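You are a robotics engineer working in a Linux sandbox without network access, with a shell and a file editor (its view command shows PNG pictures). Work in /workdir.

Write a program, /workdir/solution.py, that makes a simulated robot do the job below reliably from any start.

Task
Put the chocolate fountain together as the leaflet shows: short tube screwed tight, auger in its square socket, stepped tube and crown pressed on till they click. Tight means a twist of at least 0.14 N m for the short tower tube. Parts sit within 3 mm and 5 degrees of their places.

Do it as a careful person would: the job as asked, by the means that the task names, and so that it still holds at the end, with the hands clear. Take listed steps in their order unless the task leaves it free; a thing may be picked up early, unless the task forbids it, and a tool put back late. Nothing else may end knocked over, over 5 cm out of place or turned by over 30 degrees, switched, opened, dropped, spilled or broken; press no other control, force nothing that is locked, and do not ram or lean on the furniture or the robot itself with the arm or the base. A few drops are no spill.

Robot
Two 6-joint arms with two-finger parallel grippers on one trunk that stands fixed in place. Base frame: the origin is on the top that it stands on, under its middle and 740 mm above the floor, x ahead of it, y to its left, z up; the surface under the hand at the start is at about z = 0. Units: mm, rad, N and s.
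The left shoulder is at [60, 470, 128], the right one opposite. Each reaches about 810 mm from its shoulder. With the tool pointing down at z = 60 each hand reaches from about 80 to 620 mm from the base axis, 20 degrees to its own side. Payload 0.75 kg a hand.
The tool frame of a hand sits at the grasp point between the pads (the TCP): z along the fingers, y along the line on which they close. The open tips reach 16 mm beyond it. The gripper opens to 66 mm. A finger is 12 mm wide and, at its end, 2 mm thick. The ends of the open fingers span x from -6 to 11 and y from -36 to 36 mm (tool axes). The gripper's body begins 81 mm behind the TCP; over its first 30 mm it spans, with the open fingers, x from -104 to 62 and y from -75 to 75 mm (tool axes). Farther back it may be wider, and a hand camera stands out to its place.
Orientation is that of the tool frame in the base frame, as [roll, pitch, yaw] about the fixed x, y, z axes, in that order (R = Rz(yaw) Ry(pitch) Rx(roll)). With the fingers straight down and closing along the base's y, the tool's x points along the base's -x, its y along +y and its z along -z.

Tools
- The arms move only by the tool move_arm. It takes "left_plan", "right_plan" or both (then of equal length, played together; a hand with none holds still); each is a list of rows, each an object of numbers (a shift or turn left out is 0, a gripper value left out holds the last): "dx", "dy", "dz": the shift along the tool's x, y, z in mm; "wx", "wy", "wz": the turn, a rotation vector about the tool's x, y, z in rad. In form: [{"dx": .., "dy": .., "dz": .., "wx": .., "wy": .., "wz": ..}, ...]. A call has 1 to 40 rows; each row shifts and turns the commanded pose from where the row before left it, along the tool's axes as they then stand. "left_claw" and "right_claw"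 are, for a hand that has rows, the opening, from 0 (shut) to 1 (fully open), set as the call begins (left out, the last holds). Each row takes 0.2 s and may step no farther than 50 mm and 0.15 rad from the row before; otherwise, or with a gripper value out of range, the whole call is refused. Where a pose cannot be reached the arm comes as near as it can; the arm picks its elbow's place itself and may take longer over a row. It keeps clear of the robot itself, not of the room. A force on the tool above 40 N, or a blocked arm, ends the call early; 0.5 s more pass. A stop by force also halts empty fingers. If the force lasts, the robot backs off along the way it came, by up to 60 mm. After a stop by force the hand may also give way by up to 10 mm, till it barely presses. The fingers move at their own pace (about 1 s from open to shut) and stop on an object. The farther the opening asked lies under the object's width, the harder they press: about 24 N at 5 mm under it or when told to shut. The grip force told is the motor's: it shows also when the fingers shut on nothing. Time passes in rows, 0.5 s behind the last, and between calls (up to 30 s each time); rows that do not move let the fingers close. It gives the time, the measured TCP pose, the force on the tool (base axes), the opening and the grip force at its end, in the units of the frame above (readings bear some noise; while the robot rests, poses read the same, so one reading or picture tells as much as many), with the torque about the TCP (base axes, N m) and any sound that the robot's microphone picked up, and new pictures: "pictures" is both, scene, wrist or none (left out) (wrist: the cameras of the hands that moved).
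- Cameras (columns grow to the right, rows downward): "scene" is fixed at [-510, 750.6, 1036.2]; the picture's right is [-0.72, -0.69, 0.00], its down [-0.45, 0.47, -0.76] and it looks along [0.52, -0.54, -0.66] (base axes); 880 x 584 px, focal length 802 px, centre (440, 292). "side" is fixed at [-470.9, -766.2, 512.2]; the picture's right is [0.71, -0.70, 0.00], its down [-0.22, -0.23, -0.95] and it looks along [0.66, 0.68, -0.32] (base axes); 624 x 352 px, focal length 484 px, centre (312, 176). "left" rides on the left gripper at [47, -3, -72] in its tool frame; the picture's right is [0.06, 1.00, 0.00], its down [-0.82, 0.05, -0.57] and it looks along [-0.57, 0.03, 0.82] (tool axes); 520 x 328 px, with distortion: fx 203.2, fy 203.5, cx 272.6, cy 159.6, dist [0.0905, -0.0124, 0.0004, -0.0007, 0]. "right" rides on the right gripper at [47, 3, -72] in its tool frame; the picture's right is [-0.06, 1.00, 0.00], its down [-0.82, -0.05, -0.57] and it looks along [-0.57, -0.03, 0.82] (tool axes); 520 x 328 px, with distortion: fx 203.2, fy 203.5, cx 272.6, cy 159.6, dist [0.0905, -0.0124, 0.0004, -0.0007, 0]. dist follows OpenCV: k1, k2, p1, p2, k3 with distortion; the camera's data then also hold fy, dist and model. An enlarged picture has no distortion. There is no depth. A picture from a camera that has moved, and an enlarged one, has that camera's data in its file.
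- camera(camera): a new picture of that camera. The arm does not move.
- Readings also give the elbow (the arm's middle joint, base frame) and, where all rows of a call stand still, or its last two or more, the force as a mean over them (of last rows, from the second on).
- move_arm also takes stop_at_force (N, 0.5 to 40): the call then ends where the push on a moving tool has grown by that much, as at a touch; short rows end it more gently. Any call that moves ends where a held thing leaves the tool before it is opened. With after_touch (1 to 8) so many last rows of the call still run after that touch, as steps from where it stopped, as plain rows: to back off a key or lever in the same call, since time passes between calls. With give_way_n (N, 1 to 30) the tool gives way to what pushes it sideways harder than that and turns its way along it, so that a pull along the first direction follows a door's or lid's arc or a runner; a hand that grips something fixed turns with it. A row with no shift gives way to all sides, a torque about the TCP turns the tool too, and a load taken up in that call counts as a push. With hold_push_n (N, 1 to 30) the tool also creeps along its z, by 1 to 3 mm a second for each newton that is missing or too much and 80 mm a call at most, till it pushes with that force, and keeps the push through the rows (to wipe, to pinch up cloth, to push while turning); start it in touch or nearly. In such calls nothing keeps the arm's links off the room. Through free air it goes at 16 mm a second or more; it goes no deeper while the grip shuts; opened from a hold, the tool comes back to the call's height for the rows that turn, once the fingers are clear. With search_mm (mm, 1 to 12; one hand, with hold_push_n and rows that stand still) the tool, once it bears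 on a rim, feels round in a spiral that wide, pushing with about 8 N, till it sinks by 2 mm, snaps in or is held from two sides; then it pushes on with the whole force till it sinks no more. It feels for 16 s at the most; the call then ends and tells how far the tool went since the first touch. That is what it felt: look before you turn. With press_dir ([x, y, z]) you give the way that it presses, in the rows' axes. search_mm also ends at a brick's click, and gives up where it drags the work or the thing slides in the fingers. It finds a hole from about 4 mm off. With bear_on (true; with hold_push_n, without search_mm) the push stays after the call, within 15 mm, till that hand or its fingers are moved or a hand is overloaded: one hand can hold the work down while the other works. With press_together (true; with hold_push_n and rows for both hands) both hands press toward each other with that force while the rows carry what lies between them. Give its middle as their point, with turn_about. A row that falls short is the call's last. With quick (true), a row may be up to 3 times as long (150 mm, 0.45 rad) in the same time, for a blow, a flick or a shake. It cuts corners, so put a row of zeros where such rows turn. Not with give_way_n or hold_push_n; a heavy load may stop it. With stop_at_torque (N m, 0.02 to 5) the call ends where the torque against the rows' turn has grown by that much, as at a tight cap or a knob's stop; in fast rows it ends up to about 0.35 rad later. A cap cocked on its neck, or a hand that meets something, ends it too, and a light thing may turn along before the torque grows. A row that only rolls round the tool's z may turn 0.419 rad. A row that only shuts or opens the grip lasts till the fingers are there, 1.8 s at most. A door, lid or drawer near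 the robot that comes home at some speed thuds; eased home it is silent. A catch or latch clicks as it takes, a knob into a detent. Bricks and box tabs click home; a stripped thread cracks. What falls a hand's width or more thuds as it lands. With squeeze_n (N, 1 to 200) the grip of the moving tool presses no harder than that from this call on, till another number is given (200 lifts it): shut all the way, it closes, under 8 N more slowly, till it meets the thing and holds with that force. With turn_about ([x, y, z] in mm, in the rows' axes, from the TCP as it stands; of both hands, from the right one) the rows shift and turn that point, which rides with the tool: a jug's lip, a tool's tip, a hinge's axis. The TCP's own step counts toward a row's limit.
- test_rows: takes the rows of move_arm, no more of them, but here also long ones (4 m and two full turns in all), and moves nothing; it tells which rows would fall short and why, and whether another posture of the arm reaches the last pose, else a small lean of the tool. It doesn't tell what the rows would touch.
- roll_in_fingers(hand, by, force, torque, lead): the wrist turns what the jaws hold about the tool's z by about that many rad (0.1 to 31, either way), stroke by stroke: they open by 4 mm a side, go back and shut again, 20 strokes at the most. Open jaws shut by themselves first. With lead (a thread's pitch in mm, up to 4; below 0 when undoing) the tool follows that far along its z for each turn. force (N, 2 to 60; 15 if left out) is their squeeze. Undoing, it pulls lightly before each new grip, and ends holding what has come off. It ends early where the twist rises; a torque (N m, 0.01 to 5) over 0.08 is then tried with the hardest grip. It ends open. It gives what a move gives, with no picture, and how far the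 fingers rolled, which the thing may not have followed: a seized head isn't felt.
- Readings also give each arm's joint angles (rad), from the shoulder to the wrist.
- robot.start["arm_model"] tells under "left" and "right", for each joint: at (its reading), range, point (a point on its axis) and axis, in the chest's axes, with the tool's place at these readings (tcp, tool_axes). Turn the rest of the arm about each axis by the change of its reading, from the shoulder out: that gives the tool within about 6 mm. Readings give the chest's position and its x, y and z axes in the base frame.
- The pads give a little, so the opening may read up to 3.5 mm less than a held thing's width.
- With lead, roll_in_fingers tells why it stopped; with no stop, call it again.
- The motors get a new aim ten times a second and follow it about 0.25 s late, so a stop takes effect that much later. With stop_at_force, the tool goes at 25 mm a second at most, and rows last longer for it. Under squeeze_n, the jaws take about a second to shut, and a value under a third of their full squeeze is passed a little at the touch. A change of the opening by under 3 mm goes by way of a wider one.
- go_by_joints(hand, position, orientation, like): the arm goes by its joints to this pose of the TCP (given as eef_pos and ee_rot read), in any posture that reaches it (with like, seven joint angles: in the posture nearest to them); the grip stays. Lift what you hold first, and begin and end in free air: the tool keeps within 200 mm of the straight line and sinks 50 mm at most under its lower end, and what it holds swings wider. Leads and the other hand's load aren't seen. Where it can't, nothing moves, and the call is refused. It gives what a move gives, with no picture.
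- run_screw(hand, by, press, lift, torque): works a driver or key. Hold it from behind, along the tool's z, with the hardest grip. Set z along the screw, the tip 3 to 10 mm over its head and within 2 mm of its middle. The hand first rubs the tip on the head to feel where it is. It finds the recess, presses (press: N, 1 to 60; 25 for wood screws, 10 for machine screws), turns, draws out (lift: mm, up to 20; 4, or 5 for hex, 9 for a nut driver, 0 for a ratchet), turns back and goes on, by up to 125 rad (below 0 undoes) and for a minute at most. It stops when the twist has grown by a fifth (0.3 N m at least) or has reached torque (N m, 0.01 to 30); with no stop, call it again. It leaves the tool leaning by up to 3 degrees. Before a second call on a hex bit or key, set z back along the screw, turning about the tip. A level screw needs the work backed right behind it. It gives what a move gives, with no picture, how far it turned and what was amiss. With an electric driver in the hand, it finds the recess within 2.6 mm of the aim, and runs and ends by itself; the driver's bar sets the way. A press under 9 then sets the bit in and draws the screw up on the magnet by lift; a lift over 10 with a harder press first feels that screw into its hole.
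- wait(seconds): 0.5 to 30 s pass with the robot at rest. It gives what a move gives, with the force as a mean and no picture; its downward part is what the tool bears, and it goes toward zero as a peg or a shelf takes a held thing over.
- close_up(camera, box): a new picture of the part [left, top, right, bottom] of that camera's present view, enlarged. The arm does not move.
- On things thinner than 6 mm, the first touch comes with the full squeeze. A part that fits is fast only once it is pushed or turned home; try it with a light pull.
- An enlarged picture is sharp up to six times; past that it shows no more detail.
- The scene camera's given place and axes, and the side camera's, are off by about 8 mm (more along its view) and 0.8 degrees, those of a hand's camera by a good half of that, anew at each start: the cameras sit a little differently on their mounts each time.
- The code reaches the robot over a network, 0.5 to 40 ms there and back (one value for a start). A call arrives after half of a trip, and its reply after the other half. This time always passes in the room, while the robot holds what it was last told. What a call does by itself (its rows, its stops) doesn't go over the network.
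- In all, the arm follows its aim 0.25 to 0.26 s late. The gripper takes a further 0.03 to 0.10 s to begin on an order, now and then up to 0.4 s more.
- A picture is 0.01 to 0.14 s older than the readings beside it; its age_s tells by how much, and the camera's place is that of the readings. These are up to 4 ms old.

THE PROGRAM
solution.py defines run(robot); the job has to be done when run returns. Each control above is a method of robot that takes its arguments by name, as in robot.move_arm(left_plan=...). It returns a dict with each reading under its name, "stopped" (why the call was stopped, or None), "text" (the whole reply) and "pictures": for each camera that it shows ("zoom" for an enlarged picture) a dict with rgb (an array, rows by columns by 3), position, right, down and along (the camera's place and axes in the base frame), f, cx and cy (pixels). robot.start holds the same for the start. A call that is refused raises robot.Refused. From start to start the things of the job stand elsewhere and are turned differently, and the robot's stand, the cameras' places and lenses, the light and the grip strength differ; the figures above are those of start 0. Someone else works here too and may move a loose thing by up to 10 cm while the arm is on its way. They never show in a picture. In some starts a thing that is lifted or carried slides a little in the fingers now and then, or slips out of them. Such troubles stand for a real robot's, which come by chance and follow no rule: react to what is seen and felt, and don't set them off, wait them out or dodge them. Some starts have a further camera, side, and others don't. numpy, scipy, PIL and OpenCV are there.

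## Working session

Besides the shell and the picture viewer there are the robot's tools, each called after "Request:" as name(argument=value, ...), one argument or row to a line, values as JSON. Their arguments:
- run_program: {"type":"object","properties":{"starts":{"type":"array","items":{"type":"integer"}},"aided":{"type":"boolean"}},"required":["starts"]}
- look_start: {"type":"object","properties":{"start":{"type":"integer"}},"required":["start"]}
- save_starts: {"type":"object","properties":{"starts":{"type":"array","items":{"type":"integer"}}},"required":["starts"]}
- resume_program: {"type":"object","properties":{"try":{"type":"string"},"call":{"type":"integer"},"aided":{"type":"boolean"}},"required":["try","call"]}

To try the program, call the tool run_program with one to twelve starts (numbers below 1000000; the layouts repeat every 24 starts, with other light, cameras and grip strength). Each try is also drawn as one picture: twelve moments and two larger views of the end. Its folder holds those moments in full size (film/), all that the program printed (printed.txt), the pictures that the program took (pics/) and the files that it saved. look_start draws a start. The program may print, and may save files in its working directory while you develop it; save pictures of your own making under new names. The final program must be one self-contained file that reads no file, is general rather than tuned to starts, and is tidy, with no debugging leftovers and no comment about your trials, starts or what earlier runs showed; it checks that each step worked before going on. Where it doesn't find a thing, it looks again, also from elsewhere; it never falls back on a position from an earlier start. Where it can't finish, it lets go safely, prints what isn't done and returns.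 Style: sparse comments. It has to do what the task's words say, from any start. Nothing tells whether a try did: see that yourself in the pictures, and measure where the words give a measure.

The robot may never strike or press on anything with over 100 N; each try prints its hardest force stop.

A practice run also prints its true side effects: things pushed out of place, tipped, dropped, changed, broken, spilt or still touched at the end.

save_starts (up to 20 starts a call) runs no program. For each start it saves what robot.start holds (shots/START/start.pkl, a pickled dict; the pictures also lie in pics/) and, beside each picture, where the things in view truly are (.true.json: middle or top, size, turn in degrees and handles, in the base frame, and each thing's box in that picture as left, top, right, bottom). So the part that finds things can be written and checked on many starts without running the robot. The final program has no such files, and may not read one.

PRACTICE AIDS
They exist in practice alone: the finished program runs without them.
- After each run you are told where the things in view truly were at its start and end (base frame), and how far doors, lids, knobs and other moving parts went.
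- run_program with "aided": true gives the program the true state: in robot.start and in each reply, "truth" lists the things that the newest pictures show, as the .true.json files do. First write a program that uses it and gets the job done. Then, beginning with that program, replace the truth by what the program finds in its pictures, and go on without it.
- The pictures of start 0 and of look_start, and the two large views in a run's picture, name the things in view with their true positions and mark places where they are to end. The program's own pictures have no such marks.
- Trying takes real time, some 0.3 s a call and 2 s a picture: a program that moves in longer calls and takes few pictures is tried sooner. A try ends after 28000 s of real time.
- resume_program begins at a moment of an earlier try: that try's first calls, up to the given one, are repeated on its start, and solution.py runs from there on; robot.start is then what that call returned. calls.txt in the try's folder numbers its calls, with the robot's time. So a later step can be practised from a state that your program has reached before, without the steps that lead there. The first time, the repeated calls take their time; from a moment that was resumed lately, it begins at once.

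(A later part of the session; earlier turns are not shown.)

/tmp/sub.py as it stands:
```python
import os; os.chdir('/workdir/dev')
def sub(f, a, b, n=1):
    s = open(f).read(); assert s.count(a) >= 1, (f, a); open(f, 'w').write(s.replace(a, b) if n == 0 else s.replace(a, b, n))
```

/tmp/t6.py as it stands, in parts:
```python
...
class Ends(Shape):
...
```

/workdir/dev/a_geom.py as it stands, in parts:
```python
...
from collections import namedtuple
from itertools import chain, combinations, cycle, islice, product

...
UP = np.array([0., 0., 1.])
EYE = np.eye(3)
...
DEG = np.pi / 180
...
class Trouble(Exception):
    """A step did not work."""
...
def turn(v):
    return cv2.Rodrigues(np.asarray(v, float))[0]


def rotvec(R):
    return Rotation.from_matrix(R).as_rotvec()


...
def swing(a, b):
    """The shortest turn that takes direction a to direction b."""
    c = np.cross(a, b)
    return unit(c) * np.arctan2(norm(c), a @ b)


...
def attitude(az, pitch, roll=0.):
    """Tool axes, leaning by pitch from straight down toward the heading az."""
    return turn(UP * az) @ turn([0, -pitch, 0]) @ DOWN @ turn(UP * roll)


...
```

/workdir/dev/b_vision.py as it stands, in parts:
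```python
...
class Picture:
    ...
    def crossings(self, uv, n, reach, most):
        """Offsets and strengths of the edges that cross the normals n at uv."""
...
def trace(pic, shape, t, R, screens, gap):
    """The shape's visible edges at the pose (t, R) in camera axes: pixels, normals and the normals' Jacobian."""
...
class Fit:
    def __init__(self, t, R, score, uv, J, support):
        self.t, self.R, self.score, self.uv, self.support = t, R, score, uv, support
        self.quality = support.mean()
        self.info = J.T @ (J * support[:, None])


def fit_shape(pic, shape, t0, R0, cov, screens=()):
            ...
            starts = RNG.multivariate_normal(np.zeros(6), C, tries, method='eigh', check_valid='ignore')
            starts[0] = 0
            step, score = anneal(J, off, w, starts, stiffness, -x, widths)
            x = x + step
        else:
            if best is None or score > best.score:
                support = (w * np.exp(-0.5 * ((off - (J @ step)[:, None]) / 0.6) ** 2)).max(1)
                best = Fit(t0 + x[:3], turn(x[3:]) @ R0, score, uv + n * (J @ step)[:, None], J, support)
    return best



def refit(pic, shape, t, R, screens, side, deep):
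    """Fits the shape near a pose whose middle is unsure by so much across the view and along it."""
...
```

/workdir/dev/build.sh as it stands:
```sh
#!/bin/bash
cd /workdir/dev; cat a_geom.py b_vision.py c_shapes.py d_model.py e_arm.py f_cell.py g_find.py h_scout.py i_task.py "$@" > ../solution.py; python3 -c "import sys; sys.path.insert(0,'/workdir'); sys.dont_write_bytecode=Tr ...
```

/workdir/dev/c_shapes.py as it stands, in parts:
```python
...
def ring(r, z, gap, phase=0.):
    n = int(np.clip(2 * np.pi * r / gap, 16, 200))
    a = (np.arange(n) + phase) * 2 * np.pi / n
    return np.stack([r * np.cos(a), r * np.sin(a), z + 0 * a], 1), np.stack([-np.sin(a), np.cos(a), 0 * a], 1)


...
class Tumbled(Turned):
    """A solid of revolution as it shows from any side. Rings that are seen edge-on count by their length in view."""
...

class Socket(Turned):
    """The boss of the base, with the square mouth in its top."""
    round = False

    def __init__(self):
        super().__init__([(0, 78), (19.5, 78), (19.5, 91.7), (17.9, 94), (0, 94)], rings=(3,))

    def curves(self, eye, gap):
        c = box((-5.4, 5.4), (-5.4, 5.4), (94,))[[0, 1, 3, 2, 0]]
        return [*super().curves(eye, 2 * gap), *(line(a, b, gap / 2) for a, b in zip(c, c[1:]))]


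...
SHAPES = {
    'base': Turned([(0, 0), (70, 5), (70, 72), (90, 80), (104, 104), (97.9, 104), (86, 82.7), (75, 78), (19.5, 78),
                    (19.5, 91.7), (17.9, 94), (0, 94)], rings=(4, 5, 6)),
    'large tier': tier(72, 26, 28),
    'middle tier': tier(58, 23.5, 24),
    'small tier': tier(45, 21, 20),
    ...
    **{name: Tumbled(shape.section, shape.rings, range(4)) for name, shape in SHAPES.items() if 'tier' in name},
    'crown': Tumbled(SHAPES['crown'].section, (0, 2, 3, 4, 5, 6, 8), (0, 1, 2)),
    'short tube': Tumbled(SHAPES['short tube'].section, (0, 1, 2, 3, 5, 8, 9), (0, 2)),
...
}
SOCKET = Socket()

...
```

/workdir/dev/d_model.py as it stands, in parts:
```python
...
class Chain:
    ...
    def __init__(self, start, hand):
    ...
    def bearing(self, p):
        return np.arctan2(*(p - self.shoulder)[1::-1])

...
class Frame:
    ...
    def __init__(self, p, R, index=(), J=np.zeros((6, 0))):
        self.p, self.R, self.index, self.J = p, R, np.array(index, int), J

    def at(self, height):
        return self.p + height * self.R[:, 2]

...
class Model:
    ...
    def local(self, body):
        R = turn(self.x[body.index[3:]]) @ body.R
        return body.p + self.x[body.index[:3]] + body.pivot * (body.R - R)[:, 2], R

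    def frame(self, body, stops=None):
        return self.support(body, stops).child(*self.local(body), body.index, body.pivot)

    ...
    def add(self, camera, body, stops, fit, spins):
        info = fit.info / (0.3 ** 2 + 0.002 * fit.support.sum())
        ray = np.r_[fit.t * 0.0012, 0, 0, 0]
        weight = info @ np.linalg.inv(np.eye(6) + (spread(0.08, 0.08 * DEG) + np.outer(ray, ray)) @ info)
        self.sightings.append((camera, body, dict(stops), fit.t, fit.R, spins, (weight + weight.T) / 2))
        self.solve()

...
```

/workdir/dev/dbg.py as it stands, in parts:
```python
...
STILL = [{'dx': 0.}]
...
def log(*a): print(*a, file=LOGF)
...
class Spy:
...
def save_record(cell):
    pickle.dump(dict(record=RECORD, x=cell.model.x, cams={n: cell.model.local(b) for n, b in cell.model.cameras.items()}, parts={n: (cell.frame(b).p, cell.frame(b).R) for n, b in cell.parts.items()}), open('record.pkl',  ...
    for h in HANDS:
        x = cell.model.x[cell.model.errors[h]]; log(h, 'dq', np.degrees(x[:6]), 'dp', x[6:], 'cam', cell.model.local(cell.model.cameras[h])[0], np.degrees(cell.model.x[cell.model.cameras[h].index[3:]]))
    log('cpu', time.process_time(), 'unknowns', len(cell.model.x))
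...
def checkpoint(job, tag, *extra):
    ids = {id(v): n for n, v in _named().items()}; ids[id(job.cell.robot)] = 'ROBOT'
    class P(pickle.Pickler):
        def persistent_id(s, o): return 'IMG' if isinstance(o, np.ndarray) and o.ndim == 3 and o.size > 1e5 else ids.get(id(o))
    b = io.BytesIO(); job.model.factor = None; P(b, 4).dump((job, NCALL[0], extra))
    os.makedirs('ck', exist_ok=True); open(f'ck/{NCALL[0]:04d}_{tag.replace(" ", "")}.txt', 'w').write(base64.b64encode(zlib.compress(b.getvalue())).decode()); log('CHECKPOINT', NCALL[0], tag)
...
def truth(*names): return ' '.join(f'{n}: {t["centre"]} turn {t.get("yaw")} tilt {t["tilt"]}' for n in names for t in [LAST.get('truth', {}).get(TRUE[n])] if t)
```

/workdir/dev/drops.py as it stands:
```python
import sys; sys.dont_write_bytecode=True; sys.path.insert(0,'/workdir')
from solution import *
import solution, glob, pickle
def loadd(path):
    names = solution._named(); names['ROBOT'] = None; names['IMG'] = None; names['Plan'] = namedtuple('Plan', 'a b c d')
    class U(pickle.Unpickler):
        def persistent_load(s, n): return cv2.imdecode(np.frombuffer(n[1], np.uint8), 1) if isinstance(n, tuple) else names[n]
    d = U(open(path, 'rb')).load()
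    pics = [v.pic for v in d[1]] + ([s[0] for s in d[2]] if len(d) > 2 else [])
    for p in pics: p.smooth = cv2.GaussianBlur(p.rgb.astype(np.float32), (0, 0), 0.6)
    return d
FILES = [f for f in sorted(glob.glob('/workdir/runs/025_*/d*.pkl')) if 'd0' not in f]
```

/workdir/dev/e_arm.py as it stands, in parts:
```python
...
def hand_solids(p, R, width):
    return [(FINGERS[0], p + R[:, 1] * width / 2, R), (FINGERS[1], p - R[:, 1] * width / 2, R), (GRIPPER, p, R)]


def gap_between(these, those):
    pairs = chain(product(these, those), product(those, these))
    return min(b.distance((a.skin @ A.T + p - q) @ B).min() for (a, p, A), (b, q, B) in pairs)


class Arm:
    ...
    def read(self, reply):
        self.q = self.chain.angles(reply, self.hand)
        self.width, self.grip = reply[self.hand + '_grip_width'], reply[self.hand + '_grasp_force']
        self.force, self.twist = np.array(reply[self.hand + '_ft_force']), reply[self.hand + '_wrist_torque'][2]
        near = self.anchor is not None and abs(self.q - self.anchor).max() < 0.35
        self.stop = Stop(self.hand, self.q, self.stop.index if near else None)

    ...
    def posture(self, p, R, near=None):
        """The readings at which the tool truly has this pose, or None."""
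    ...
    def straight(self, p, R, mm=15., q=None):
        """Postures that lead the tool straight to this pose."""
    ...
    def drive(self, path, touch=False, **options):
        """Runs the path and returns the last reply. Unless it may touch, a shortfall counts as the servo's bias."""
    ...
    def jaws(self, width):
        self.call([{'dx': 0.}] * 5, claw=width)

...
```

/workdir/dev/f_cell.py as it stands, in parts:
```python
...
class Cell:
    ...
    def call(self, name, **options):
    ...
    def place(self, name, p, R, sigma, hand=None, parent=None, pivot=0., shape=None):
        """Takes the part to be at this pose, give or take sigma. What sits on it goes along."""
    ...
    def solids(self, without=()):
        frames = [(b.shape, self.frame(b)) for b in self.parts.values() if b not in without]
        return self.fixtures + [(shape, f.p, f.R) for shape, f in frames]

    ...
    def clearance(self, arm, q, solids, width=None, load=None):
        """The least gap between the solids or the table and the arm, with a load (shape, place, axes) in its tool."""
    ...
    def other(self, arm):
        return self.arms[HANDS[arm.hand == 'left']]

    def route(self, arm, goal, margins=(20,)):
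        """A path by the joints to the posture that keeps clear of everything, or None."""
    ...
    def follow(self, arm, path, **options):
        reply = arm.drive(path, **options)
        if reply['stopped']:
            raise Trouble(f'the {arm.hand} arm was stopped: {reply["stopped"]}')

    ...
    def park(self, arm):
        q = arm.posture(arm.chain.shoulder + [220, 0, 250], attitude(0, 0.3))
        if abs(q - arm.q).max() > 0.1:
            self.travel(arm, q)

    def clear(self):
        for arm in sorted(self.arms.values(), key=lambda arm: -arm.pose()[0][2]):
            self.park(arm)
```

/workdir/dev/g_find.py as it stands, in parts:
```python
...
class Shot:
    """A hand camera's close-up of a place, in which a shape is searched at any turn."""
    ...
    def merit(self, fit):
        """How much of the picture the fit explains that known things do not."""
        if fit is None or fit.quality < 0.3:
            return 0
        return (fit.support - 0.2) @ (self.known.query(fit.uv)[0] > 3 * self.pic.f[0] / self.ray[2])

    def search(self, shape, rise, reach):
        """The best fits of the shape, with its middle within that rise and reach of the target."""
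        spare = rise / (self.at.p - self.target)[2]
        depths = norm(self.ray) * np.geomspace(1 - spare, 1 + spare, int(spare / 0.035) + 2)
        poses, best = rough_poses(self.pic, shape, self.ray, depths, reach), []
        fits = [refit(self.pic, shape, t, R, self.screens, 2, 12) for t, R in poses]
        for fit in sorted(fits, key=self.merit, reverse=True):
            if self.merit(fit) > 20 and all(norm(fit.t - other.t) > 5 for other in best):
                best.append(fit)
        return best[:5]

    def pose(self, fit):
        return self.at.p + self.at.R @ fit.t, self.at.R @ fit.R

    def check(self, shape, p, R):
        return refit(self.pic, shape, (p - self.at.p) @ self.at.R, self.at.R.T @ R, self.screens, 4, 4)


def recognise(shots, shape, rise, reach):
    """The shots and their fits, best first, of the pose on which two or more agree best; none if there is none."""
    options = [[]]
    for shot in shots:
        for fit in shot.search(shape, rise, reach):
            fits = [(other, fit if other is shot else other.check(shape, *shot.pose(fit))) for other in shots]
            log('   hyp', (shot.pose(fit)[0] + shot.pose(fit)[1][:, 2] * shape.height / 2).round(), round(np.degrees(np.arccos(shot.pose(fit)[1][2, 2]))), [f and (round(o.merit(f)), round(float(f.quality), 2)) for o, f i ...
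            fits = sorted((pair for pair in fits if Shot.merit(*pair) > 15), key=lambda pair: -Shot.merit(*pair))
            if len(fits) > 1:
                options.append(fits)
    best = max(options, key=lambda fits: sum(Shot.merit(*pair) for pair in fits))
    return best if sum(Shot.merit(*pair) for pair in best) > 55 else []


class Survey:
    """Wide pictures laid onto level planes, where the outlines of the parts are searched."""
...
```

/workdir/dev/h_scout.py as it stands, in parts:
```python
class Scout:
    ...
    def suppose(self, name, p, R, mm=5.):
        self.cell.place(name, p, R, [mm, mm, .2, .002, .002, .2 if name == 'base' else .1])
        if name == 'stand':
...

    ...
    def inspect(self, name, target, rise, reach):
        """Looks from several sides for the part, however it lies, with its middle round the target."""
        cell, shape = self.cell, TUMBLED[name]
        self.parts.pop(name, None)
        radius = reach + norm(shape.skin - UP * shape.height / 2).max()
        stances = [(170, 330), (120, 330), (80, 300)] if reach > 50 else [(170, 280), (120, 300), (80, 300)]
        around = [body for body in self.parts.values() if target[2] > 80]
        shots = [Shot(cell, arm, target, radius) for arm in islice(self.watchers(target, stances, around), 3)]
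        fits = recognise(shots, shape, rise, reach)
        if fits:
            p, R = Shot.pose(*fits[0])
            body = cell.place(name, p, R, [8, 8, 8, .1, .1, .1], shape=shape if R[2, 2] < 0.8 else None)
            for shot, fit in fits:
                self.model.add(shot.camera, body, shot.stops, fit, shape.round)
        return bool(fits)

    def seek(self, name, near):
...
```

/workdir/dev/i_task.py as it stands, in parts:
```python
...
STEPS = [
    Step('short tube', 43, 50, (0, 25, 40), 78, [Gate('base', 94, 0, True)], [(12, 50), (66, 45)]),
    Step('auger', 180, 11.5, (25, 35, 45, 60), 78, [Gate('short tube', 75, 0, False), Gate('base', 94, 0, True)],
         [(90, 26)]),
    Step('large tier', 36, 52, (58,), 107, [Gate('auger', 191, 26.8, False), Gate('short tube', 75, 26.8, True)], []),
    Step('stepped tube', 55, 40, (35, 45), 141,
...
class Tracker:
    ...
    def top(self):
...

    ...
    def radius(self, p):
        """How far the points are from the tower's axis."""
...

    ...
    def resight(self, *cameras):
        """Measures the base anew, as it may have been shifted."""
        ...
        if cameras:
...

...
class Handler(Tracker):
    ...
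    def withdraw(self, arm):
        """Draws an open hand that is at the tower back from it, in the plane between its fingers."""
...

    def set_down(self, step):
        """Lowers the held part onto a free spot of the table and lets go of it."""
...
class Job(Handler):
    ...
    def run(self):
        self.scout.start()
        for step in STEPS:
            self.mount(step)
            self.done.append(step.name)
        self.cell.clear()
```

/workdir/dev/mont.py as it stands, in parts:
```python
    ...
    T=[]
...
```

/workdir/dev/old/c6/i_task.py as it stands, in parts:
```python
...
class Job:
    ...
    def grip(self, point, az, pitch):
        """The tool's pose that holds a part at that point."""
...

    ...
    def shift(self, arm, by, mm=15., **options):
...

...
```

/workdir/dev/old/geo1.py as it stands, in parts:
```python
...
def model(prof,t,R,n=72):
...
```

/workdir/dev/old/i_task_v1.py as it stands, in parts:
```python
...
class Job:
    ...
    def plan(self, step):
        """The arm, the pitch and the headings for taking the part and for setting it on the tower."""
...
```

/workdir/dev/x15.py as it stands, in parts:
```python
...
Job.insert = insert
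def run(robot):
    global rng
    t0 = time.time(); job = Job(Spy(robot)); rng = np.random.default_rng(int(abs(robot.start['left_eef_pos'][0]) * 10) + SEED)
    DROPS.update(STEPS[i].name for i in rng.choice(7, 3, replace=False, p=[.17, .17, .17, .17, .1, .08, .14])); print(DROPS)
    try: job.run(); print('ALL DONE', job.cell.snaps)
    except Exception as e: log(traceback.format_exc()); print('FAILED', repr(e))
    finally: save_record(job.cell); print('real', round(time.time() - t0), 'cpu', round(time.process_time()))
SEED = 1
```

```bash
cd /workdir/runs; ls 026_start4/fits | awk -F_ '$1>=690 && $1<=720' | tr '\n' ' '; awk '/CHECKPOINT 690/,0' 026_start4/log.txt | grep -E "look|gate|PRESS|MEAS" | cut -c1-190 | head -30; F=$(ls 026_start4/fits/* | awk -F/ '{split($3,a,"_"); if (a[1]>=690 && a[1]<=716 && $3 ~ /crown/) print}' | head -6); python3 ../dev/mont.py /tmp/m.png 3 520 $F
```

```text
692_left_crown.jpg 698_left_crown.jpg 703_left_crown.jpg 705_left_crown.jpg 707_right_crown.jpg 713_right_crown.jpg 717_right_crown.jpg 720_left_base.jpg   look 692 left crown d=131 q=0.42 n=253 moved [ 0.06  0.02 -0.64] 0.2deg chi 0 | true [271.0, 217.0, 16.0] tilt 180 off [ 1.6 -1.3  0.1]
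  look 698 left crown d=94 q=0.39 n=239 moved [ 0.37 -1.2   1.63] 1.2deg chi 0 | true [271.0, 217.0, 16.0] tilt 180 off [ 1.3 -0.8 -1.8]
  look 703 left crown* d=97 q=0.40 n=227 moved [-0.88 -0.5  -2.36] 1.8deg chi 0 | true [267.0, 219.0, 53.0] tilt 178 off [ 1.7 -1.5 -0.3]
  look 705 left crown* d=95 q=0.48 n=231 moved [ 0.06 -0.08  0.06] 0.2deg chi 0 | true [336.0, -184.0, 302.0] tilt 91 off [-0.5 -2.2  0. ]
  look 707 right crown* d=157 q=0.58 n=273 moved [ 1.31 -0.7  -0.33] 0.6deg chi 0 | true [336.0, -184.0, 302.0] tilt 91 off [-0.3 -2.2  1.7]
  look 713 right crown* d=103 q=0.56 n=250 moved [-0.69 -0.38  0.03] 0.2deg chi 0 | true [336.0, -185.0, 303.0] tilt 91 off [-0.8 -1.4  0.4]
  look 717 right crown* d=103 q=0.62 n=518 moved [0.6  0.14 0.16] 0.3deg chi 0 | true [337.0, -185.0, 304.0] tilt 91 off [-0.6 -1.8  1.3]
  look 720 left base d=408 q=0.69 n=141 moved [ 0.78  0.67 -0.06] 0.0deg chi 0 | true [300.0, 0.0, 52.0] tilt 0 off [ 1.2 -1.2 -0. ]
  look 722 right crown* d=103 q=0.67 n=519 moved [-0.01 -0.04  0.04] 0.1deg chi 0 | true [298.0, 3.0, 297.0] tilt 1 off [ 0.7 -1.2 -0.3]
  look 723 left base d=406 q=0.70 n=142 moved [ 0.43 -0.84 -0.75] 0.1deg chi 1 | true [300.0, 0.0, 52.0] tilt 0 off [ 1.1 -0.3 -0.1]
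  look 725 right crown* d=103 q=0.65 n=519 moved [ 0.01 -0.   -0.02] 0.0deg chi 0 | true [302.0, 3.0, 290.0] tilt 0 off [ 0.5 -1.4  0.3]
  look 726 left crown* d=227 q=0.61 n=330 moved [0.67 0.05 0.47] 0.2deg chi 1 | true [302.0, 3.0, 291.0] tilt 0 off [ 0.9 -1.5 -0.6]
  look 727 left auger d=343 q=0.51 n=41 moved [-0.07 -0.02 -0.03] 0.3deg chi 0 | true [300.0, 0.0, 174.0] tilt 0 off [ 0.7 -0.5 -1. ]
  look 728 right auger d=283 q=0.65 n=49 moved [-0.16 -0.02 -0.23] 0.5deg chi 3 | true [300.0, 0.0, 174.0] tilt 0 off [ 0.9 -1.2 -1.2]
gate Gate(part='auger', high=191, low=0, tight=False) 0 [0.88 0.77 2.28] -> [ 1.15  1.17 -9.43]
  look 732 right crown* d=103 q=0.66 n=519 moved [ 0.03 -0.02  0.07] 0.0deg chi 0 | true [301.0, 0.0, 280.0] tilt 0 off [ 1.2 -1.4 -1. ]
  look 733 left crown* d=233 q=0.54 n=368 moved [0.02 0.99 0.01] 0.1deg chi 5 | true [301.0, 0.0, 280.0] tilt 0 off [ 1.3 -1.6 -0.3]
  look 734 left stepped tube d=296 q=0.49 n=182 moved [-0.49  0.36  0.31] 0.3deg chi 4 | true [300.0, 0.0, 197.0] tilt 0 off [ 0.8 -1.   0.1]
  look 735 right stepped tube d=212 q=0.42 n=102 moved [-0.31 -0.82  0.14] 0.2deg chi 4 | true [300.0, 0.0, 197.0] tilt 0 off [ 0.9 -1.5 -0.1]
  look 738 right crown* d=103 q=0.65 n=507 moved [ 0.1  -0.28  0.26] 0.2deg chi 0 | true [300.0, 0.0, 260.0] tilt 0 off [ 1.  -1.8  0. ]
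gate Gate(part='stepped tube', high=112, low=0, tight=True) 0 [0.23 0.44 2.75] -> [ 0.06 -0.04 -8.85]
  look 741 left base d=404 q=0.69 n=147 moved [-0.5  -0.16  0.3 ] 0.0deg chi 0 | true [300.0, 0.0, 52.0] tilt 0 off [ 0.3 -1.4 -0.2]
  look 742 right base d=387 q=0.66 n=207 moved [-0.25  0.63  0.5 ] 0.1deg chi 0 | true [300.0, 0.0, 52.0] tilt 0 off [ 0.4 -1.2 -0.2]
  look 743 left crown d=239 q=0.53 n=507 moved [ 0.4  -1.76  0.82] 0.3deg chi 0 | true [300.0, 0.0, 258.0] tilt 0 off [ 1.2 -2.   0.2]
  look 744 right crown d=186 q=0.70 n=604 moved [0.92 0.47 0.81] 0.1deg chi 2 | true [300.0, 0.0, 258.0] tilt 0 off [ 0.9 -1.2  0.5]
MEASURE crown [-0.19  0.48  1.75] [-0.02  0.1   0.  ] 1 crown: [300.0, 0.0, 258.0] turn 86.0 tilt 0 base: [300.0, 0.0, 52.0] turn -90.0 tilt 0
  look 746 left base d=405 q=0.69 n=146 moved [ 0.03 -0.15 -0.1 ] 0.0deg chi 0 | true [300.0, 0.0, 52.0] tilt 0 off [ 0.5 -1.1 -0.2]
PRESS 273 2 1 None crown: [300.0, 0.0, 258.0] turn 86.0 tilt 1 stepped tube: [300.0, 0.0, 197.0] turn -90.0 tilt 0 base: [300.0, 0.0, 52.0] turn -90.0 tilt 0
PRESS 273 -1 1 None crown: [300.0, 0.0, 258.0] turn 87.0 tilt 1 stepped tube: [300.0, 0.0, 197.0] turn -90.0 tilt 0 base: [300.0, 0.0, 52.0] turn -90.0 tilt 0
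PRESS 273 -4 2 snap crown: [300.0, 0.0, 257.0] turn 87.0 tilt 0 stepped tube: [300.0, 0.0, 197.0] turn -90.0 tilt 0 base: [300.0, 0.0, 52.0] turn -90.0 tilt 0
```

View /tmp/m.png

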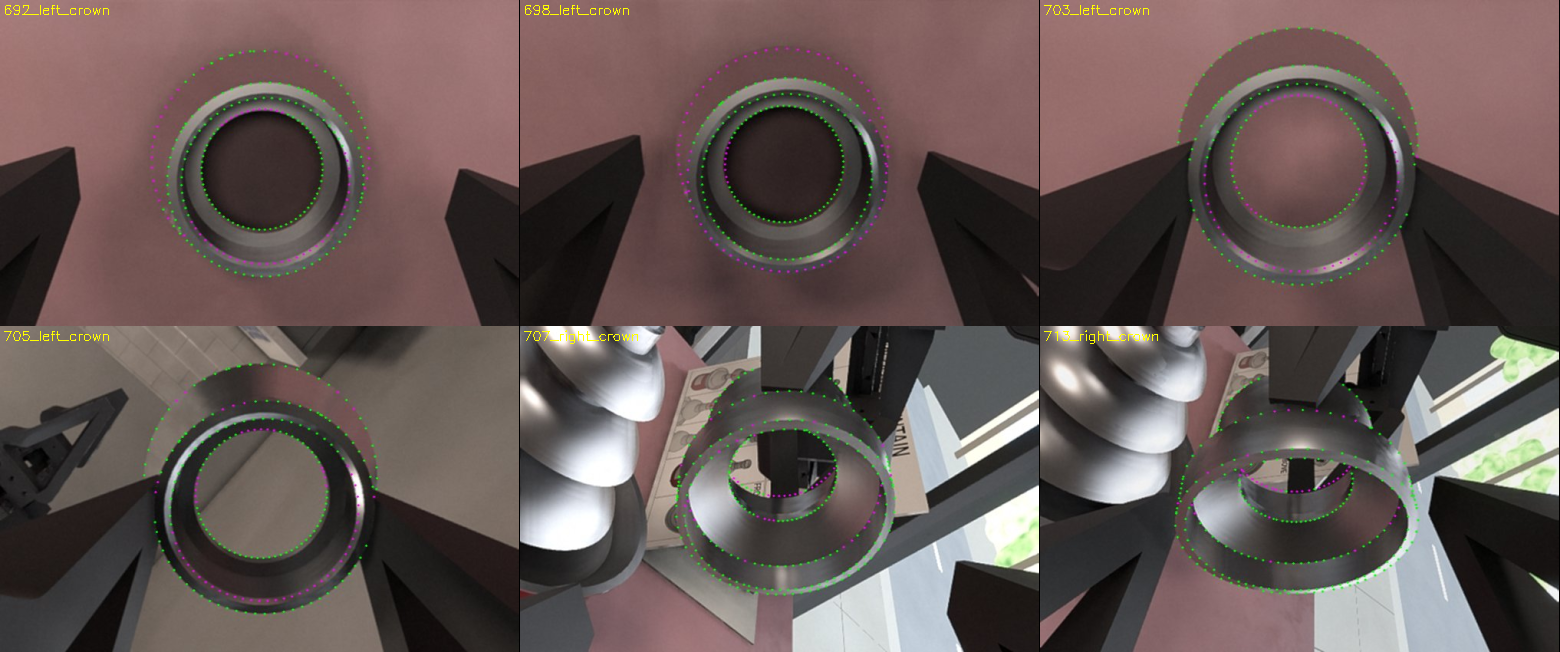

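```bash
cd /workdir/dev; mkdir -p old/c7; cp [a-i]_*.py old/c7; cat > /tmp/e.py <<'E'
exec(open('/tmp/sub.py').read())
# vision
sub('b_vision.py', """    def __init__(self, t, R, score, uv, J, support):""", """    def __init__(self, t, R, score, uv, J, support):""")
sub('b_vision.py', """    return best



def refit""", """    return best


def refit""")
sub('c_shapes.py', """class Socket(Turned):""", """class Ends(Group):
    \"\"\"The auger with only the edges of its top and its square foot.\"\"\"

    def curves(self, eye, gap):
        return [ring(4.6, 191.6, gap), *self.members[-1].curves(eye, gap)]


def screwed(p, R, angle):
    \"\"\"The auger's pose when it is turned along its own thread, which leaves its flights looking the same.\"\"\"
    return p + R[:, 2] * angle * 10 / np.pi, R @ turn(UP * angle)


class Socket(Turned):""")
sub('c_shapes.py', "SOCKET = Socket()", "SOCKET, AUGER_ENDS = Socket(), Ends(*SHAPES['auger'].members)")
sub('c_shapes.py', """    'crown': Tumbled(SHAPES['crown'].section, (0, 2, 3, 4, 5, 6, 8), (0, 1, 2)),""",
 """    'crown': Tumbled([*SHAPES['crown'].section[:8], (18, 1), (18.8, 0)], (0, 2, 3, 4, 5, 6, 9), (0, 1, 2)),""")
sub('g_find.py', '''    def search(self, shape, rise, reach):
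        """The best fits of the shape, with its middle within that rise and reach of the target."""''',
'''    def search(self, shape, rise, reach, solids):
        """The best fits of the shape at rest, with its middle within that rise and reach of the target."""''')
sub('g_find.py', """                best.append(fit)
        return best[:5]
""", """                best += [fit] * rests(shape, *self.pose(fit), solids)
        return best[:5]
""")
sub('g_find.py', '''self.at.R.T @ R, self.screens, 4, 4)


def recognise(shots, shape, rise, reach):''', '''self.at.R.T @ R, self.screens, 4, 4)

    def ends(self, p, R):
        """How well the auger's ends match the picture at this pose in camera axes."""
        uv, n, _ = trace(self.pic, AUGER_ENDS, p, R, self.screens, 1)
        if not len(uv):
            return 0
        off, w = self.pic.crossings(uv, n, 3, 2)
        return ((w * np.exp(-0.5 * (off / 0.8) ** 2)).max(1) - 0.2).sum()


def rests(shape, p, R, solids):
    """Whether the shape at this pose lies on the table or on one of the solids, and cuts into none."""
    gaps = [(p + shape.skin @ R.T)[:, 2].min()] + [gap_between([(shape, p, R)], [solid]) for solid in solids]
    return bool(abs(min(gaps)) < 10)


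def recognise(shots, shape, rise, reach, solids):''')
sub('g_find.py', "shot.search(shape, rise, reach):", "shot.search(shape, rise, reach, solids):")
sub('g_find.py', "for pair in best) > 55 else", "for pair in best) > 48 else")
sub('h_scout.py', """        fits = recognise(shots, shape, rise, reach)
        if fits:
            p, R = Shot.pose(*fits[0])
            body = cell.place(name, p, R, [8, 8, 8, .1, .1, .1], shape=shape if R[2, 2] < 0.8 else None)
            for shot, fit in fits:
                self.model.add(shot.camera, body, shot.stops, fit, shape.round)
        return bool(fits)
""", """        fits = recognise(shots, shape, rise, reach, cell.solids()[len(cell.fixtures):])
        if not fits:
            return False
        p, R = Shot.pose(*fits[0])
        body = cell.place(name, p, R, [8, 8, 8, .1, .1, .1], shape=shape if R[2, 2] < 0.8 else None)
        for shot, fit in fits[:None if shape.round else 1]:
            self.model.add(shot.camera, body, shot.stops, fit, shape.round)
        if name == 'auger':
            self.read_ends(fits)
        return True

    def read_ends(self, fits):
        \"\"\"Finds how far along its own thread the auger lies.\"\"\"
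        def match(height):
            return sum(shot.ends(*screwed(fit.t, fit.R, height - phase)) for (shot, fit), phase in zip(fits, phases))

        axes = [Shot.pose(*pair)[1] for pair in fits]
        phases = [rotvec(axes[0].T @ R)[2] for R in axes]
        angle, f = max(np.arange(-180, 181) * 4 * DEG, key=match), self.cell.frame(self.parts['auger'])
        log('ENDS', np.degrees(angle), match(angle), match(0), np.degrees(phases), truth('auger'))
        self.cell.place('auger', *screwed(f.p, f.R, angle), [2, 2, 2, .015, .015, .015], pivot=95)
""")
E
sed -n 1,200p d_model.py
```

```text
# ---------------------------------------------------------------- the arms' geometry and the model of the scene

class Chain:
    """An arm's kinematics in the base frame."""
    JOINTS = [0, 1, 3, 4, 5, 6]

    def __init__(self, start, hand):
        m = start['arm_model'][hand]
        axes, chest = np.array(start['chest axes']).T, np.array(start['chest position'])
        self.q0, self.limits = np.array(m['at'])[self.JOINTS], np.array(m['range'])[self.JOINTS]
        self.points = np.array(m['point'])[self.JOINTS] @ axes.T + chest
        self.axes = unit(np.array(m['axis'])[self.JOINTS] @ axes.T)
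        self.p0 = axes @ m['tcp'] + chest
        self.R0 = Rotation.from_matrix(axes @ np.array(m['tool_axes']).T).as_matrix()
        self.shoulder = self.points[1]
        self.limits[[2, 4], 0] = 0.3, 0.15  # keeps the elbow and the wrist from going straight

    def forward(self, q):
        """Tool place and axes, the joints' places, and the Jacobian."""
        R, t, points, axes = EYE, np.zeros(3), np.zeros((6, 3)), np.zeros((6, 3))
        for i in range(6):
            points[i], axes[i] = R @ self.points[i] + t, R @ self.axes[i]
            R = R @ turn(self.axes[i] * (q[i] - self.q0[i]))
            t = points[i] - R @ self.points[i]
        p = R @ self.p0 + t
        return p, R @ self.R0, points, np.vstack([np.cross(axes, p - points).T, axes.T])

    def inverse(self, p, R, q):
        scale = np.array([.005] * 3 + [1.] * 3)
        for _ in range(30):
            p1, R1, _, J = self.forward(q)
            e, J = np.r_[p - p1, cv2.Rodrigues(R @ R1.T)[0][:, 0]] * scale, J * scale[:, None]
            if abs(e).max() < 3e-5:
                return q
            step = np.linalg.solve(J.T @ J + 1e-4 * np.eye(6), J.T @ e)
            q = q + step * min(1, 0.5 / abs(step).max())
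        return None

    def room(self, q):
        """How far the nearest joint is from its limit."""
        return min((q - self.limits[:, 0]).min(), (self.limits[:, 1] - q).min())

    def bearing(self, p):
        return np.arctan2(*(p - self.shoulder)[1::-1])

    def guess(self, p, R):
        """A posture with the elbow up and the wrist bent down, near the pose."""
        side, az = np.sign(self.axes[0, 2]), self.bearing(p - 200 * R[:, 2])
        across = np.cross(UP, heading(az))
        return np.array([side * az, 0, 1.3, 0, 1.1, side * np.arctan2(R[:, 0] @ across, R[:, 1] @ across)])

    def angles(self, reply, hand):
        """The joint readings, with their rounding refined by the tool's position reading."""
        q = np.array(reply[hand + '_joint angles'])[self.JOINTS]
        p, _, _, J = self.forward(q)
        return q + J[:3].T @ np.linalg.solve(J[:3] @ J[:3].T + 300 ** 2 * EYE, reply[hand + '_eef_pos'] - p)


class Frame:
    """A pose, with its Jacobian (speed of the origin, turn rate) over the model's unknowns at index."""

    def __init__(self, p, R, index=(), J=np.zeros((6, 0))):
        self.p, self.R, self.index, self.J = p, R, np.array(index, int), J

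    def at(self, height):
        return self.p + height * self.R[:, 2]

    def carry(self, p, R):
        """The pose that is (p, R) in this frame."""
        return self.p + self.R @ p, self.R @ R

    def child(self, p, R, index, pivot):
        at = self.R @ p
        J = np.hstack([self.J, np.kron(np.eye(2), self.R)])
        J[:3, :-6] -= skew(at) @ self.J[3:]
        J[:3, -3:] = self.R @ skew(pivot * R[:, 2])
        return Frame(self.p + at, self.R @ R, np.r_[self.index, index], J)


class Stop:
    """An arm's reading at rest; its own unknowns take up the encoders' steps."""

    def __init__(self, hand, q, index=None):
        self.hand, self.q, self.index = hand, q, index


class Body:
    """Something rigid on the table, in a hand or on a parent. Its unknown turn is about the height pivot."""

    def __init__(self, shape, p, R, index, hand=None, parent=None, pivot=0.):
        self.shape, self.p, self.R, self.index = shape, p, R, index
        self.hand, self.parent, self.pivot = hand, parent, pivot


class Model:
    def __init__(self, start):
        self.x, self.sigma, self.sightings, self.factor = np.zeros(0), np.zeros(0), [], None
        self.chains = {h: Chain(start, h) for h in HANDS}
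        self.errors = {h: self.unknowns([1 * DEG, .5 * DEG, .5 * DEG] + [3 * DEG] * 3 + [8, 8, 3]) for h in HANDS}
        self.cameras = {}
        for name, d in start['pictures'].items():
            p = np.array(d['position'], float)
            R = Rotation.from_matrix(np.array([d['right'], d['down'], d['along']]).T).as_matrix()
            if name in HANDS:
                tool = Rotation.from_euler('xyz', start[name + '_ee_rot']).as_matrix()
                self.cameras[name] = Body(None, tool.T @ (p - start[name + '_eef_pos']), tool.T @ R,
                                          self.unknowns([4, 4, 5] + [.5 * DEG] * 3), name)
            else:
                self.cameras[name] = Body(None, p, R, self.unknowns([10] * 3 + [.8 * DEG] * 3))

    def unknowns(self, sigma):
        self.x, self.sigma, self.factor = np.r_[self.x, np.zeros(len(sigma))], np.r_[self.sigma, sigma], None
        return np.arange(len(self.x) - len(sigma), len(self.x))

    def tool(self, stop):
        index = self.errors[stop.hand]
        q = stop.q + self.x[index[:6]] + (0 if stop.index is None else self.x[stop.index])
        p, R, _, J = self.chains[stop.hand].forward(q)
        frame = Frame(p + self.x[index[6:]], R, index, np.hstack([J, np.eye(6)[:, :3]]))
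        if stop.index is not None:
            frame.index, frame.J = np.r_[index, stop.index], np.hstack([frame.J, J])
        return frame

    def local(self, body):
        R = turn(self.x[body.index[3:]]) @ body.R
        return body.p + self.x[body.index[:3]] + body.pivot * (body.R - R)[:, 2], R

    def frame(self, body, stops=None):
        return self.support(body, stops).child(*self.local(body), body.index, body.pivot)

    def support(self, body, stops):
        if body.hand:
            return self.tool(stops[body.hand])
        return self.frame(body.parent) if body.parent else Frame(np.zeros(3), EYE)

    def relative(self, camera, body, stops):
        """The body as the camera has it."""
        c, b = self.frame(self.cameras[camera], stops), self.frame(body, stops)
        J = np.hstack([b.J, -c.J])
        J[:3, len(b.index):] += skew(b.p - c.p) @ c.J[3:]
        index, back = np.unique(np.r_[b.index, c.index], return_inverse=True)
        J = np.kron(np.eye(2), c.R.T) @ J @ np.eye(len(index))[back]
        return Frame(c.R.T @ (b.p - c.p), c.R.T @ b.R, index, J)

    def covariance(self, frame):
        if self.factor is None:
            self.solve(1)
        J = np.zeros((6, len(self.x)))
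        J[:, frame.index] = frame.J * self.sigma[frame.index]
        return J @ cho_solve(self.factor, J.T, check_finite=False)

    def misfit(self, sighting):
        camera, body, stops, t, R, spins, weight = sighting
        f = self.relative(camera, body, stops)
        twist = swing(f.R[:, 2], R[:, 2]) if spins else cv2.Rodrigues(R @ f.R.T)[0][:, 0]
        return np.r_[t - f.p, twist], f

    def add(self, camera, body, stops, fit, spins):
        info = fit.info / (0.3 ** 2 + 0.002 * fit.support.sum())
        ray = np.r_[fit.t * 0.0012, 0, 0, 0]
        weight = info @ np.linalg.inv(np.eye(6) + (spread(0.08, 0.08 * DEG) + np.outer(ray, ray)) @ info)
        self.sightings.append((camera, body, dict(stops), fit.t, fit.R, spins, (weight + weight.T) / 2))
        self.solve()

    def solve(self, rounds=3):
        for k in range(rounds):
            H, g = np.eye(len(self.x)), -self.x / self.sigma
            for s in self.sightings:
                e, f = self.misfit(s)
                fresh = k == 0 and rounds > 1 and s is self.sightings[-1]
                W = s[-1] / (1 if fresh else 1 + e @ s[-1] @ e / 20)
                J = f.J * self.sigma[f.index]
                H[np.ix_(f.index, f.index)] += J.T @ W @ J
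                g[f.index] += J.T @ W @ e
            self.factor = cho_factor(H, check_finite=False)
            self.x = self.x + self.sigma * cho_solve(self.factor, g, check_finite=False)
```

```bash
cd /workdir/dev; python3 - <<'E'
s = open('/tmp/e.py').read()
s = s[:s.index("sub('h_scout.py'")]
s += r'''
sub('g_find.py', """    return best if sum(Shot.merit(*pair) for pair in best) > 48 else []
""", """    if sum(Shot.merit(*pair) for pair in best) < 48:
        return []
    if not shape.round:
        angle = max(np.arange(-180, 181) * 4 * DEG,
                    key=lambda a: sum(shot.ends(*screwed(fit.t, fit.R, a)) for shot, fit in best))
        log('ENDS', np.degrees(angle), [[round(shot.ends(*screwed(fit.t, fit.R, a))) for shot, fit in best] for a in (0, angle)], truth('auger'))
        for _, fit in best:
            fit.t, fit.R = screwed(fit.t, fit.R, angle)
    return best
""")
sub('h_scout.py', "recognise(shots, shape, rise, reach)", "recognise(shots, shape, rise, reach, cell.solids()[len(cell.fixtures):])")
sub('h_scout.py', "near)[:3], near * [1, 1, 0]:", "near)[:7], near * [1, 1, 0]:")
sub('h_scout.py', "[1.5, 1.5, 1, .02, .02, .06]", "[1.5, 1.5, 1, .04, .04, .06]")
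sub('h_scout.py', "self.suppose('base', p, R, 25)", "self.suppose('base', p, self.cell.frame(self.parts['base']).R if 'base' in self.parts else R, 25)")
sub('f_cell.py', """        reply = getattr(self.robot, name)(**options)
""", """        try:
            reply = getattr(self.robot, name)(**options)
        except self.robot.Refused as refusal:
            raise Trouble(f'{name} was refused: {refusal}') from refusal
""")
sub('f_cell.py', "width=None, load=None):", "width=None, load=None, table=-4.):")
sub('f_cell.py', "(P[:, 2] - thick).min() + 4", "(P[:, 2] - thick).min() - table")
old = open('i_task.py').read()
a, b = old.index("    def set_down(self, step):"), old.index("# ---------------------------------------------------------------- the assembly")
sub('i_task.py', old[a:b], """    def set_down(self, step):
        \"\"\"Lowers the held part onto the table, where it is or else on a free spot, and lets go of it.\"\"\"
        def spots():
            p, R, _ = arm.pose()
            yield p * [1, 1, 0], R, 4
            cell.park(cell.other(arm))
            for x, y, az, pitch in product((300, 220, 380), (240, 320, 160, 400), (0, .7, -.7), (0, .5)):
                spot = np.array([x, y * np.sign(arm.chain.shoulder[1]), 0])
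                R = attitude(arm.chain.bearing(spot) + az, pitch)
                if step.name != 'auger' and load[2][2, 2] < -0.4:
                    R = turn(swing(R @ load[2][:, 2], UP)) @ R
                yield spot, R, 30

        cell, (arm, grip, _) = self.cell, self.plan
        load, solids = (SHAPES[step.name], *self.model.local(arm.held)), cell.solids([arm.held])
        skin = np.vstack([shape.skin @ R.T + p for shape, p, R in [load, *hand_solids(np.zeros(3), EYE, grip.opening)]])
        for k, (spot, R, margin) in enumerate(spots()):
            p = spot - (skin @ R.T)[:, 2].min() * UP
            q = arm.posture(p + 90 * UP, R) if k else arm.q
            down = q is not None and arm.straight(p - 5 * UP, R, 5, q)
            if down and all(cell.clearance(arm, q, solids, grip.opening, load, -99) > margin for q in down[::-2]):
                path = cell.route(arm, q)
                if path:
                    cell.follow(arm, path)
                    arm.drive(down[:2], touch=True)
                    arm.drive(down[1:], touch=True, stop_at_force=12)
                    del self.parts[step.name]
                    arm.jaws(grip.opening)
                    arm.shift(40 * UP - 50 * R[:, 2], touch=True)
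                    return spot
        raise Trouble(f'there is no room to set the {step.name} down')


""")
sub('i_task.py', """            if attempt > 1:
                self.resight(self.cell.other(arm).hand, arm.hand)
""", """            if attempt > 1:
                self.resight(self.cell.other(arm).hand, arm.hand)
            if attempt > 1 and step.name == 'auger' and gate.tight:
                f, angle = self.frame('auger'), 9 * DEG * (attempt - 1) * (-1) ** attempt
                self.cell.place('auger', *screwed(f.p, f.R, angle), [1, 1, 1, .01, .01, .01], arm.hand, pivot=step.height)
""")
sub('i_task.py', """            if isinstance(trouble, Lost) and (at_tower or arm.width < 2):""", """            arm.jaws(0)
            if arm.width < 2 if grip.width else False:
                pass
            if isinstance(trouble, Lost) and (at_tower or arm.width < 2):""")
'''
open('/tmp/e.py', 'w').write(s)
E
python3 /tmp/e.py; grep -n "def recover" -A32 i_task.py
```

```text
574:    def recover(self, step, trouble):
575-        cell, name, body = self.cell, step.name, self.parts.get(step.name)
576-        if body:
577-            self.last_seen = self.frame(name).p
578-        if body and body.hand:
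579-            (arm, grip, _), at_tower = self.plan, self.radius(self.last_seen) < 30
580-            arm.jaws(0)
581-            if arm.width < 2 if grip.width else False:
582-                pass
583-            if isinstance(trouble, Lost) and (at_tower or arm.width < 2):
584-                del self.parts[name]
585-                arm.jaws(66)
586-                if not at_tower and arm.pose()[0][2] < 200:
587-                    arm.shift(70 * UP, touch=True)
588-            elif at_tower:
589-                arm.shift(UP * max(self.top() + 15 - self.last_seen[2], 1), touch=True)
590-            if arm.held and isinstance(trouble, (Lost, Hidden)):
591-                self.last_seen = self.set_down(step)
592-            elif isinstance(trouble, Awry):
593-                self.plan = Plan(arm, grip, None)
594-        for arm in cell.arms.values():
595-            if not arm.held:
596-                self.withdraw(arm)
597-        if trouble.args == ('base',):
598-            cell.clear()
599-            self.scout.find_base()
600-        elif isinstance(trouble, Moved) and not body.hand:
601-            standing = self.frame(name).R[2, 2] > 0.99 and self.last_seen[2] < 10
602-            if not (standing and self.scout.find('stand' if name == 'auger' else name)):
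603-                self.parts.pop(name, None)
604-        if name not in self.parts or isinstance(trouble, Askew):
605-            self.locate(step)
606-
```

```bash
cd /workdir/dev; cat > /tmp/e.py <<'E'
exec(open('/tmp/sub.py').read())
sub('i_task.py', """            arm.jaws(0)
            if arm.width < 2 if grip.width else False:
                pass
            if isinstance(trouble, Lost) and (at_tower or arm.width < 2):""", """            arm.jaws(0)
            if isinstance(trouble, Lost) and (at_tower or arm.width < 2):""")
sub('i_task.py', """            self.done.append(step.name)
        self.cell.clear()
""", """            self.done.append(step.name)
        self.cell.clear()

    def give_up(self):
        \"\"\"Sets down what is in hand and takes the arms out of the way, as far as that can be done.\"\"\"
        for step in STEPS:
            body = self.parts.get(step.name)
            if body and body.hand:
                with suppress(Trouble):
                    self.unthread(step)
                    self.set_down(step)
        for arm in self.cell.arms.values():
            with suppress(Trouble):
                if not arm.held:
                    arm.jaws(66)
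                    if 'base' in self.parts:
                        self.withdraw(arm)
                    self.cell.park(arm)
""")
sub('i_task.py', """            elif at_tower:
                arm.shift(UP * max(self.top() + 15 - self.last_seen[2], 1), touch=True)
""", """            else:
                self.unthread(step)
""")
sub('i_task.py', """    def set_down(self, step):
""", """    def unthread(self, step):
        \"\"\"Lifts the held part off the tower, if it is on it.\"\"\"
        foot = self.frame(step.name).p
        if self.radius(foot) < 30:
            self.plan.arm.shift(UP * max(self.top() + 15 - foot[2], 1), touch=True)

    def set_down(self, step):
""")
sub('a_geom.py', "from itertools", "from contextlib import suppress\nfrom itertools")
open('j_run.py', 'w').write('''

def run(robot):
    job = Job(robot)
    try:
        job.run()
    except Trouble as error:
        job.give_up()
        print(f'Stopped, as {error}. Not done:', ', '.join(step.name for step in STEPS if step.name not in job.done))
''')
E
python3 /tmp/e.py; cat build.sh; cat > x16.py <<'E'


_mount = Job.mount
def mount(self, step):
    self.cell.arms['left'].call(STILL); checkpoint(self, 'before ' + step.name); _mount(self, step)
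Job.mount = mount
_recover = Job.recover
def recover(self, step, trouble):
    checkpoint(self, 'recover ' + step.name, STEPS.index(step), type(trouble).__name__, trouble.args); _recover(self, step, trouble)
Job.recover = recover
def run(robot):
    t0 = time.time(); job = Job(Spy(robot))
    try: job.run(); print('ALL DONE', job.cell.snaps)
    except Trouble as e: log(traceback.format_exc()); print('FAILED', repr(e)); job.give_up()
    except Exception as e: log(traceback.format_exc()); print('CRASH', repr(e))
    finally: save_record(job.cell); print('real', round(time.time() - t0), 'cpu', round(time.process_time()))
E
./build.sh dbg.py x16.py; cat /tmp/t3.py | head -30
```

```text
#!/bin/bash
cd /workdir/dev; cat a_geom.py b_vision.py c_shapes.py d_model.py e_arm.py f_cell.py g_find.py h_scout.py i_task.py "$@" > ../solution.py; python3 -c "import sys; sys.path.insert(0,'/workdir'); sys.dont_write_bytecode=True; import solution"
import sys; sys.path.insert(0,'/workdir/dev')
from drops import *
import time
solution.log = lambda *a: print(*a) if V else None
V = sys.argv[1] == 'v'
for i in map(int, sys.argv[2:]):
    job, views, shots, name, tr, at = loadd(FILES[i]); S = []
    for pic, p, R, screens, c in shots:
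        s = Shot.__new__(Shot); s.pic, s.at, s.target, s.ray = pic, Frame(p, R), c, (c - p) @ R
        s.screens = [q for q in screens if not (isinstance(q[0], Turned) and len(q[0].section) == 4 and tuple(q[0].section[3]) == (0, 60))]; S.append(s)
    if len(S) < 2: continue
    other = {'large tier': 'middle tier', 'middle tier': 'small tier', 'small tier': 'crown', 'crown': 'short tube', 'short tube': 'stepped tube', 'stepped tube': 'short tube', 'auger': 'stepped tube'}
    for n in (name, other[name]):
        for s in S:
            if n != name and fits: p, R = Shot.pose(*fits[0]); s.screens.append((SHAPES[name], (p + [1.5, -1, 0] - s.at.p) @ s.at.R, s.at.R.T @ R))
            s.known = KDTree(np.vstack([trace(s.pic, *q, s.screens, 3)[0] for q in s.screens]))
        t0 = time.time(); shape = TUMBLED[n]
        fits = recognise(S, shape, 30, 45)
        msg = f'{i} {name} as {n} tilt {tr["tilt"]} {time.time() - t0:.0f}s '
        for s, f in fits:
            p, R = s.pose(f); msg += f'| e{norm(p + R[:, 2] * shape.height / 2 - tr["centre"]):.0f} t{np.degrees(np.arccos(R[2, 2])):.0f} m{s.merit(f):.0f} q{f.quality:.2f} '
        print(msg, flush=True)
```

```bash
cd /workdir/dev; sed -i 's/fits = recognise(S, shape, 30, 45)/fits = recognise(S, shape, 30, 45, [q for q in job.cell.solids([job.parts.get(name)])[len(job.cell.fixtures):]])/; s/for n in (name, other\[name\]):/for n in (name,):/' /tmp/t3.py; (python3 /tmp/t3.py q 0 1 2 3 4 5 6 7 8 9 > /tmp/o1 2>&1 &  python3 /tmp/t3.py q 10 11 12 13 14 15 16 17 18 19 > /tmp/o2 2>&1; wait); cat /tmp/o1 /tmp/o2
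```

```text
0 large tier as large tier tilt 180 39s | e3 t179 m61 q0.65 | e4 t180 m60 q0.65 
1 stepped tube as stepped tube tilt 0 36s | e5 t0 m88 q0.62 | e6 t0 m71 q0.53 
4 short tube as short tube tilt 90 45s | e3 t90 m73 q0.58 | e4 t87 m36 q0.39 
5 auger as auger tilt 90 174s | e2 t91 m131 q0.59 | e1 t90 m126 q0.60 
6 large tier as large tier tilt 8 57s | e4 t8 m80 q0.63 | e4 t8 m80 q0.60 
9 large tier as large tier tilt 171 41s | e8 t169 m48 q0.55 | e7 t170 m41 q0.52 
10 stepped tube as stepped tube tilt 94 48s | e3 t93 m55 q0.48 | e3 t94 m50 q0.54 
11 middle tier as middle tier tilt 13 32s | e3 t12 m39 q0.67 | e3 t12 m35 q0.63 
12 small tier as small tier tilt 0 39s | e4 t0 m109 q0.69 | e3 t0 m107 q0.71 
13 auger as auger tilt 90 173s | e3 t90 m138 q0.65 | e4 t91 m131 q0.62 
14 stepped tube as stepped tube tilt 94 62s | e2 t94 m84 q0.56 | e2 t94 m63 q0.57 
15 middle tier as middle tier tilt 0 41s | e2 t0 m114 q0.72 | e2 t0 m111 q0.71 
16 small tier as small tier tilt 0 15s | e3 t0 m108 q0.69 | e4 t0 m103 q0.68 
17 short tube as short tube tilt 90 18s | e6 t90 m65 q0.58 | e5 t89 m61 q0.53 
18 large tier as large tier tilt 59 13s | e5 t59 m67 q0.57 | e5 t59 m20 q0.36 
19 stepped tube as stepped tube tilt 0 13s | e5 t0 m98 q0.63 | e5 t0 m76 q0.53 
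```

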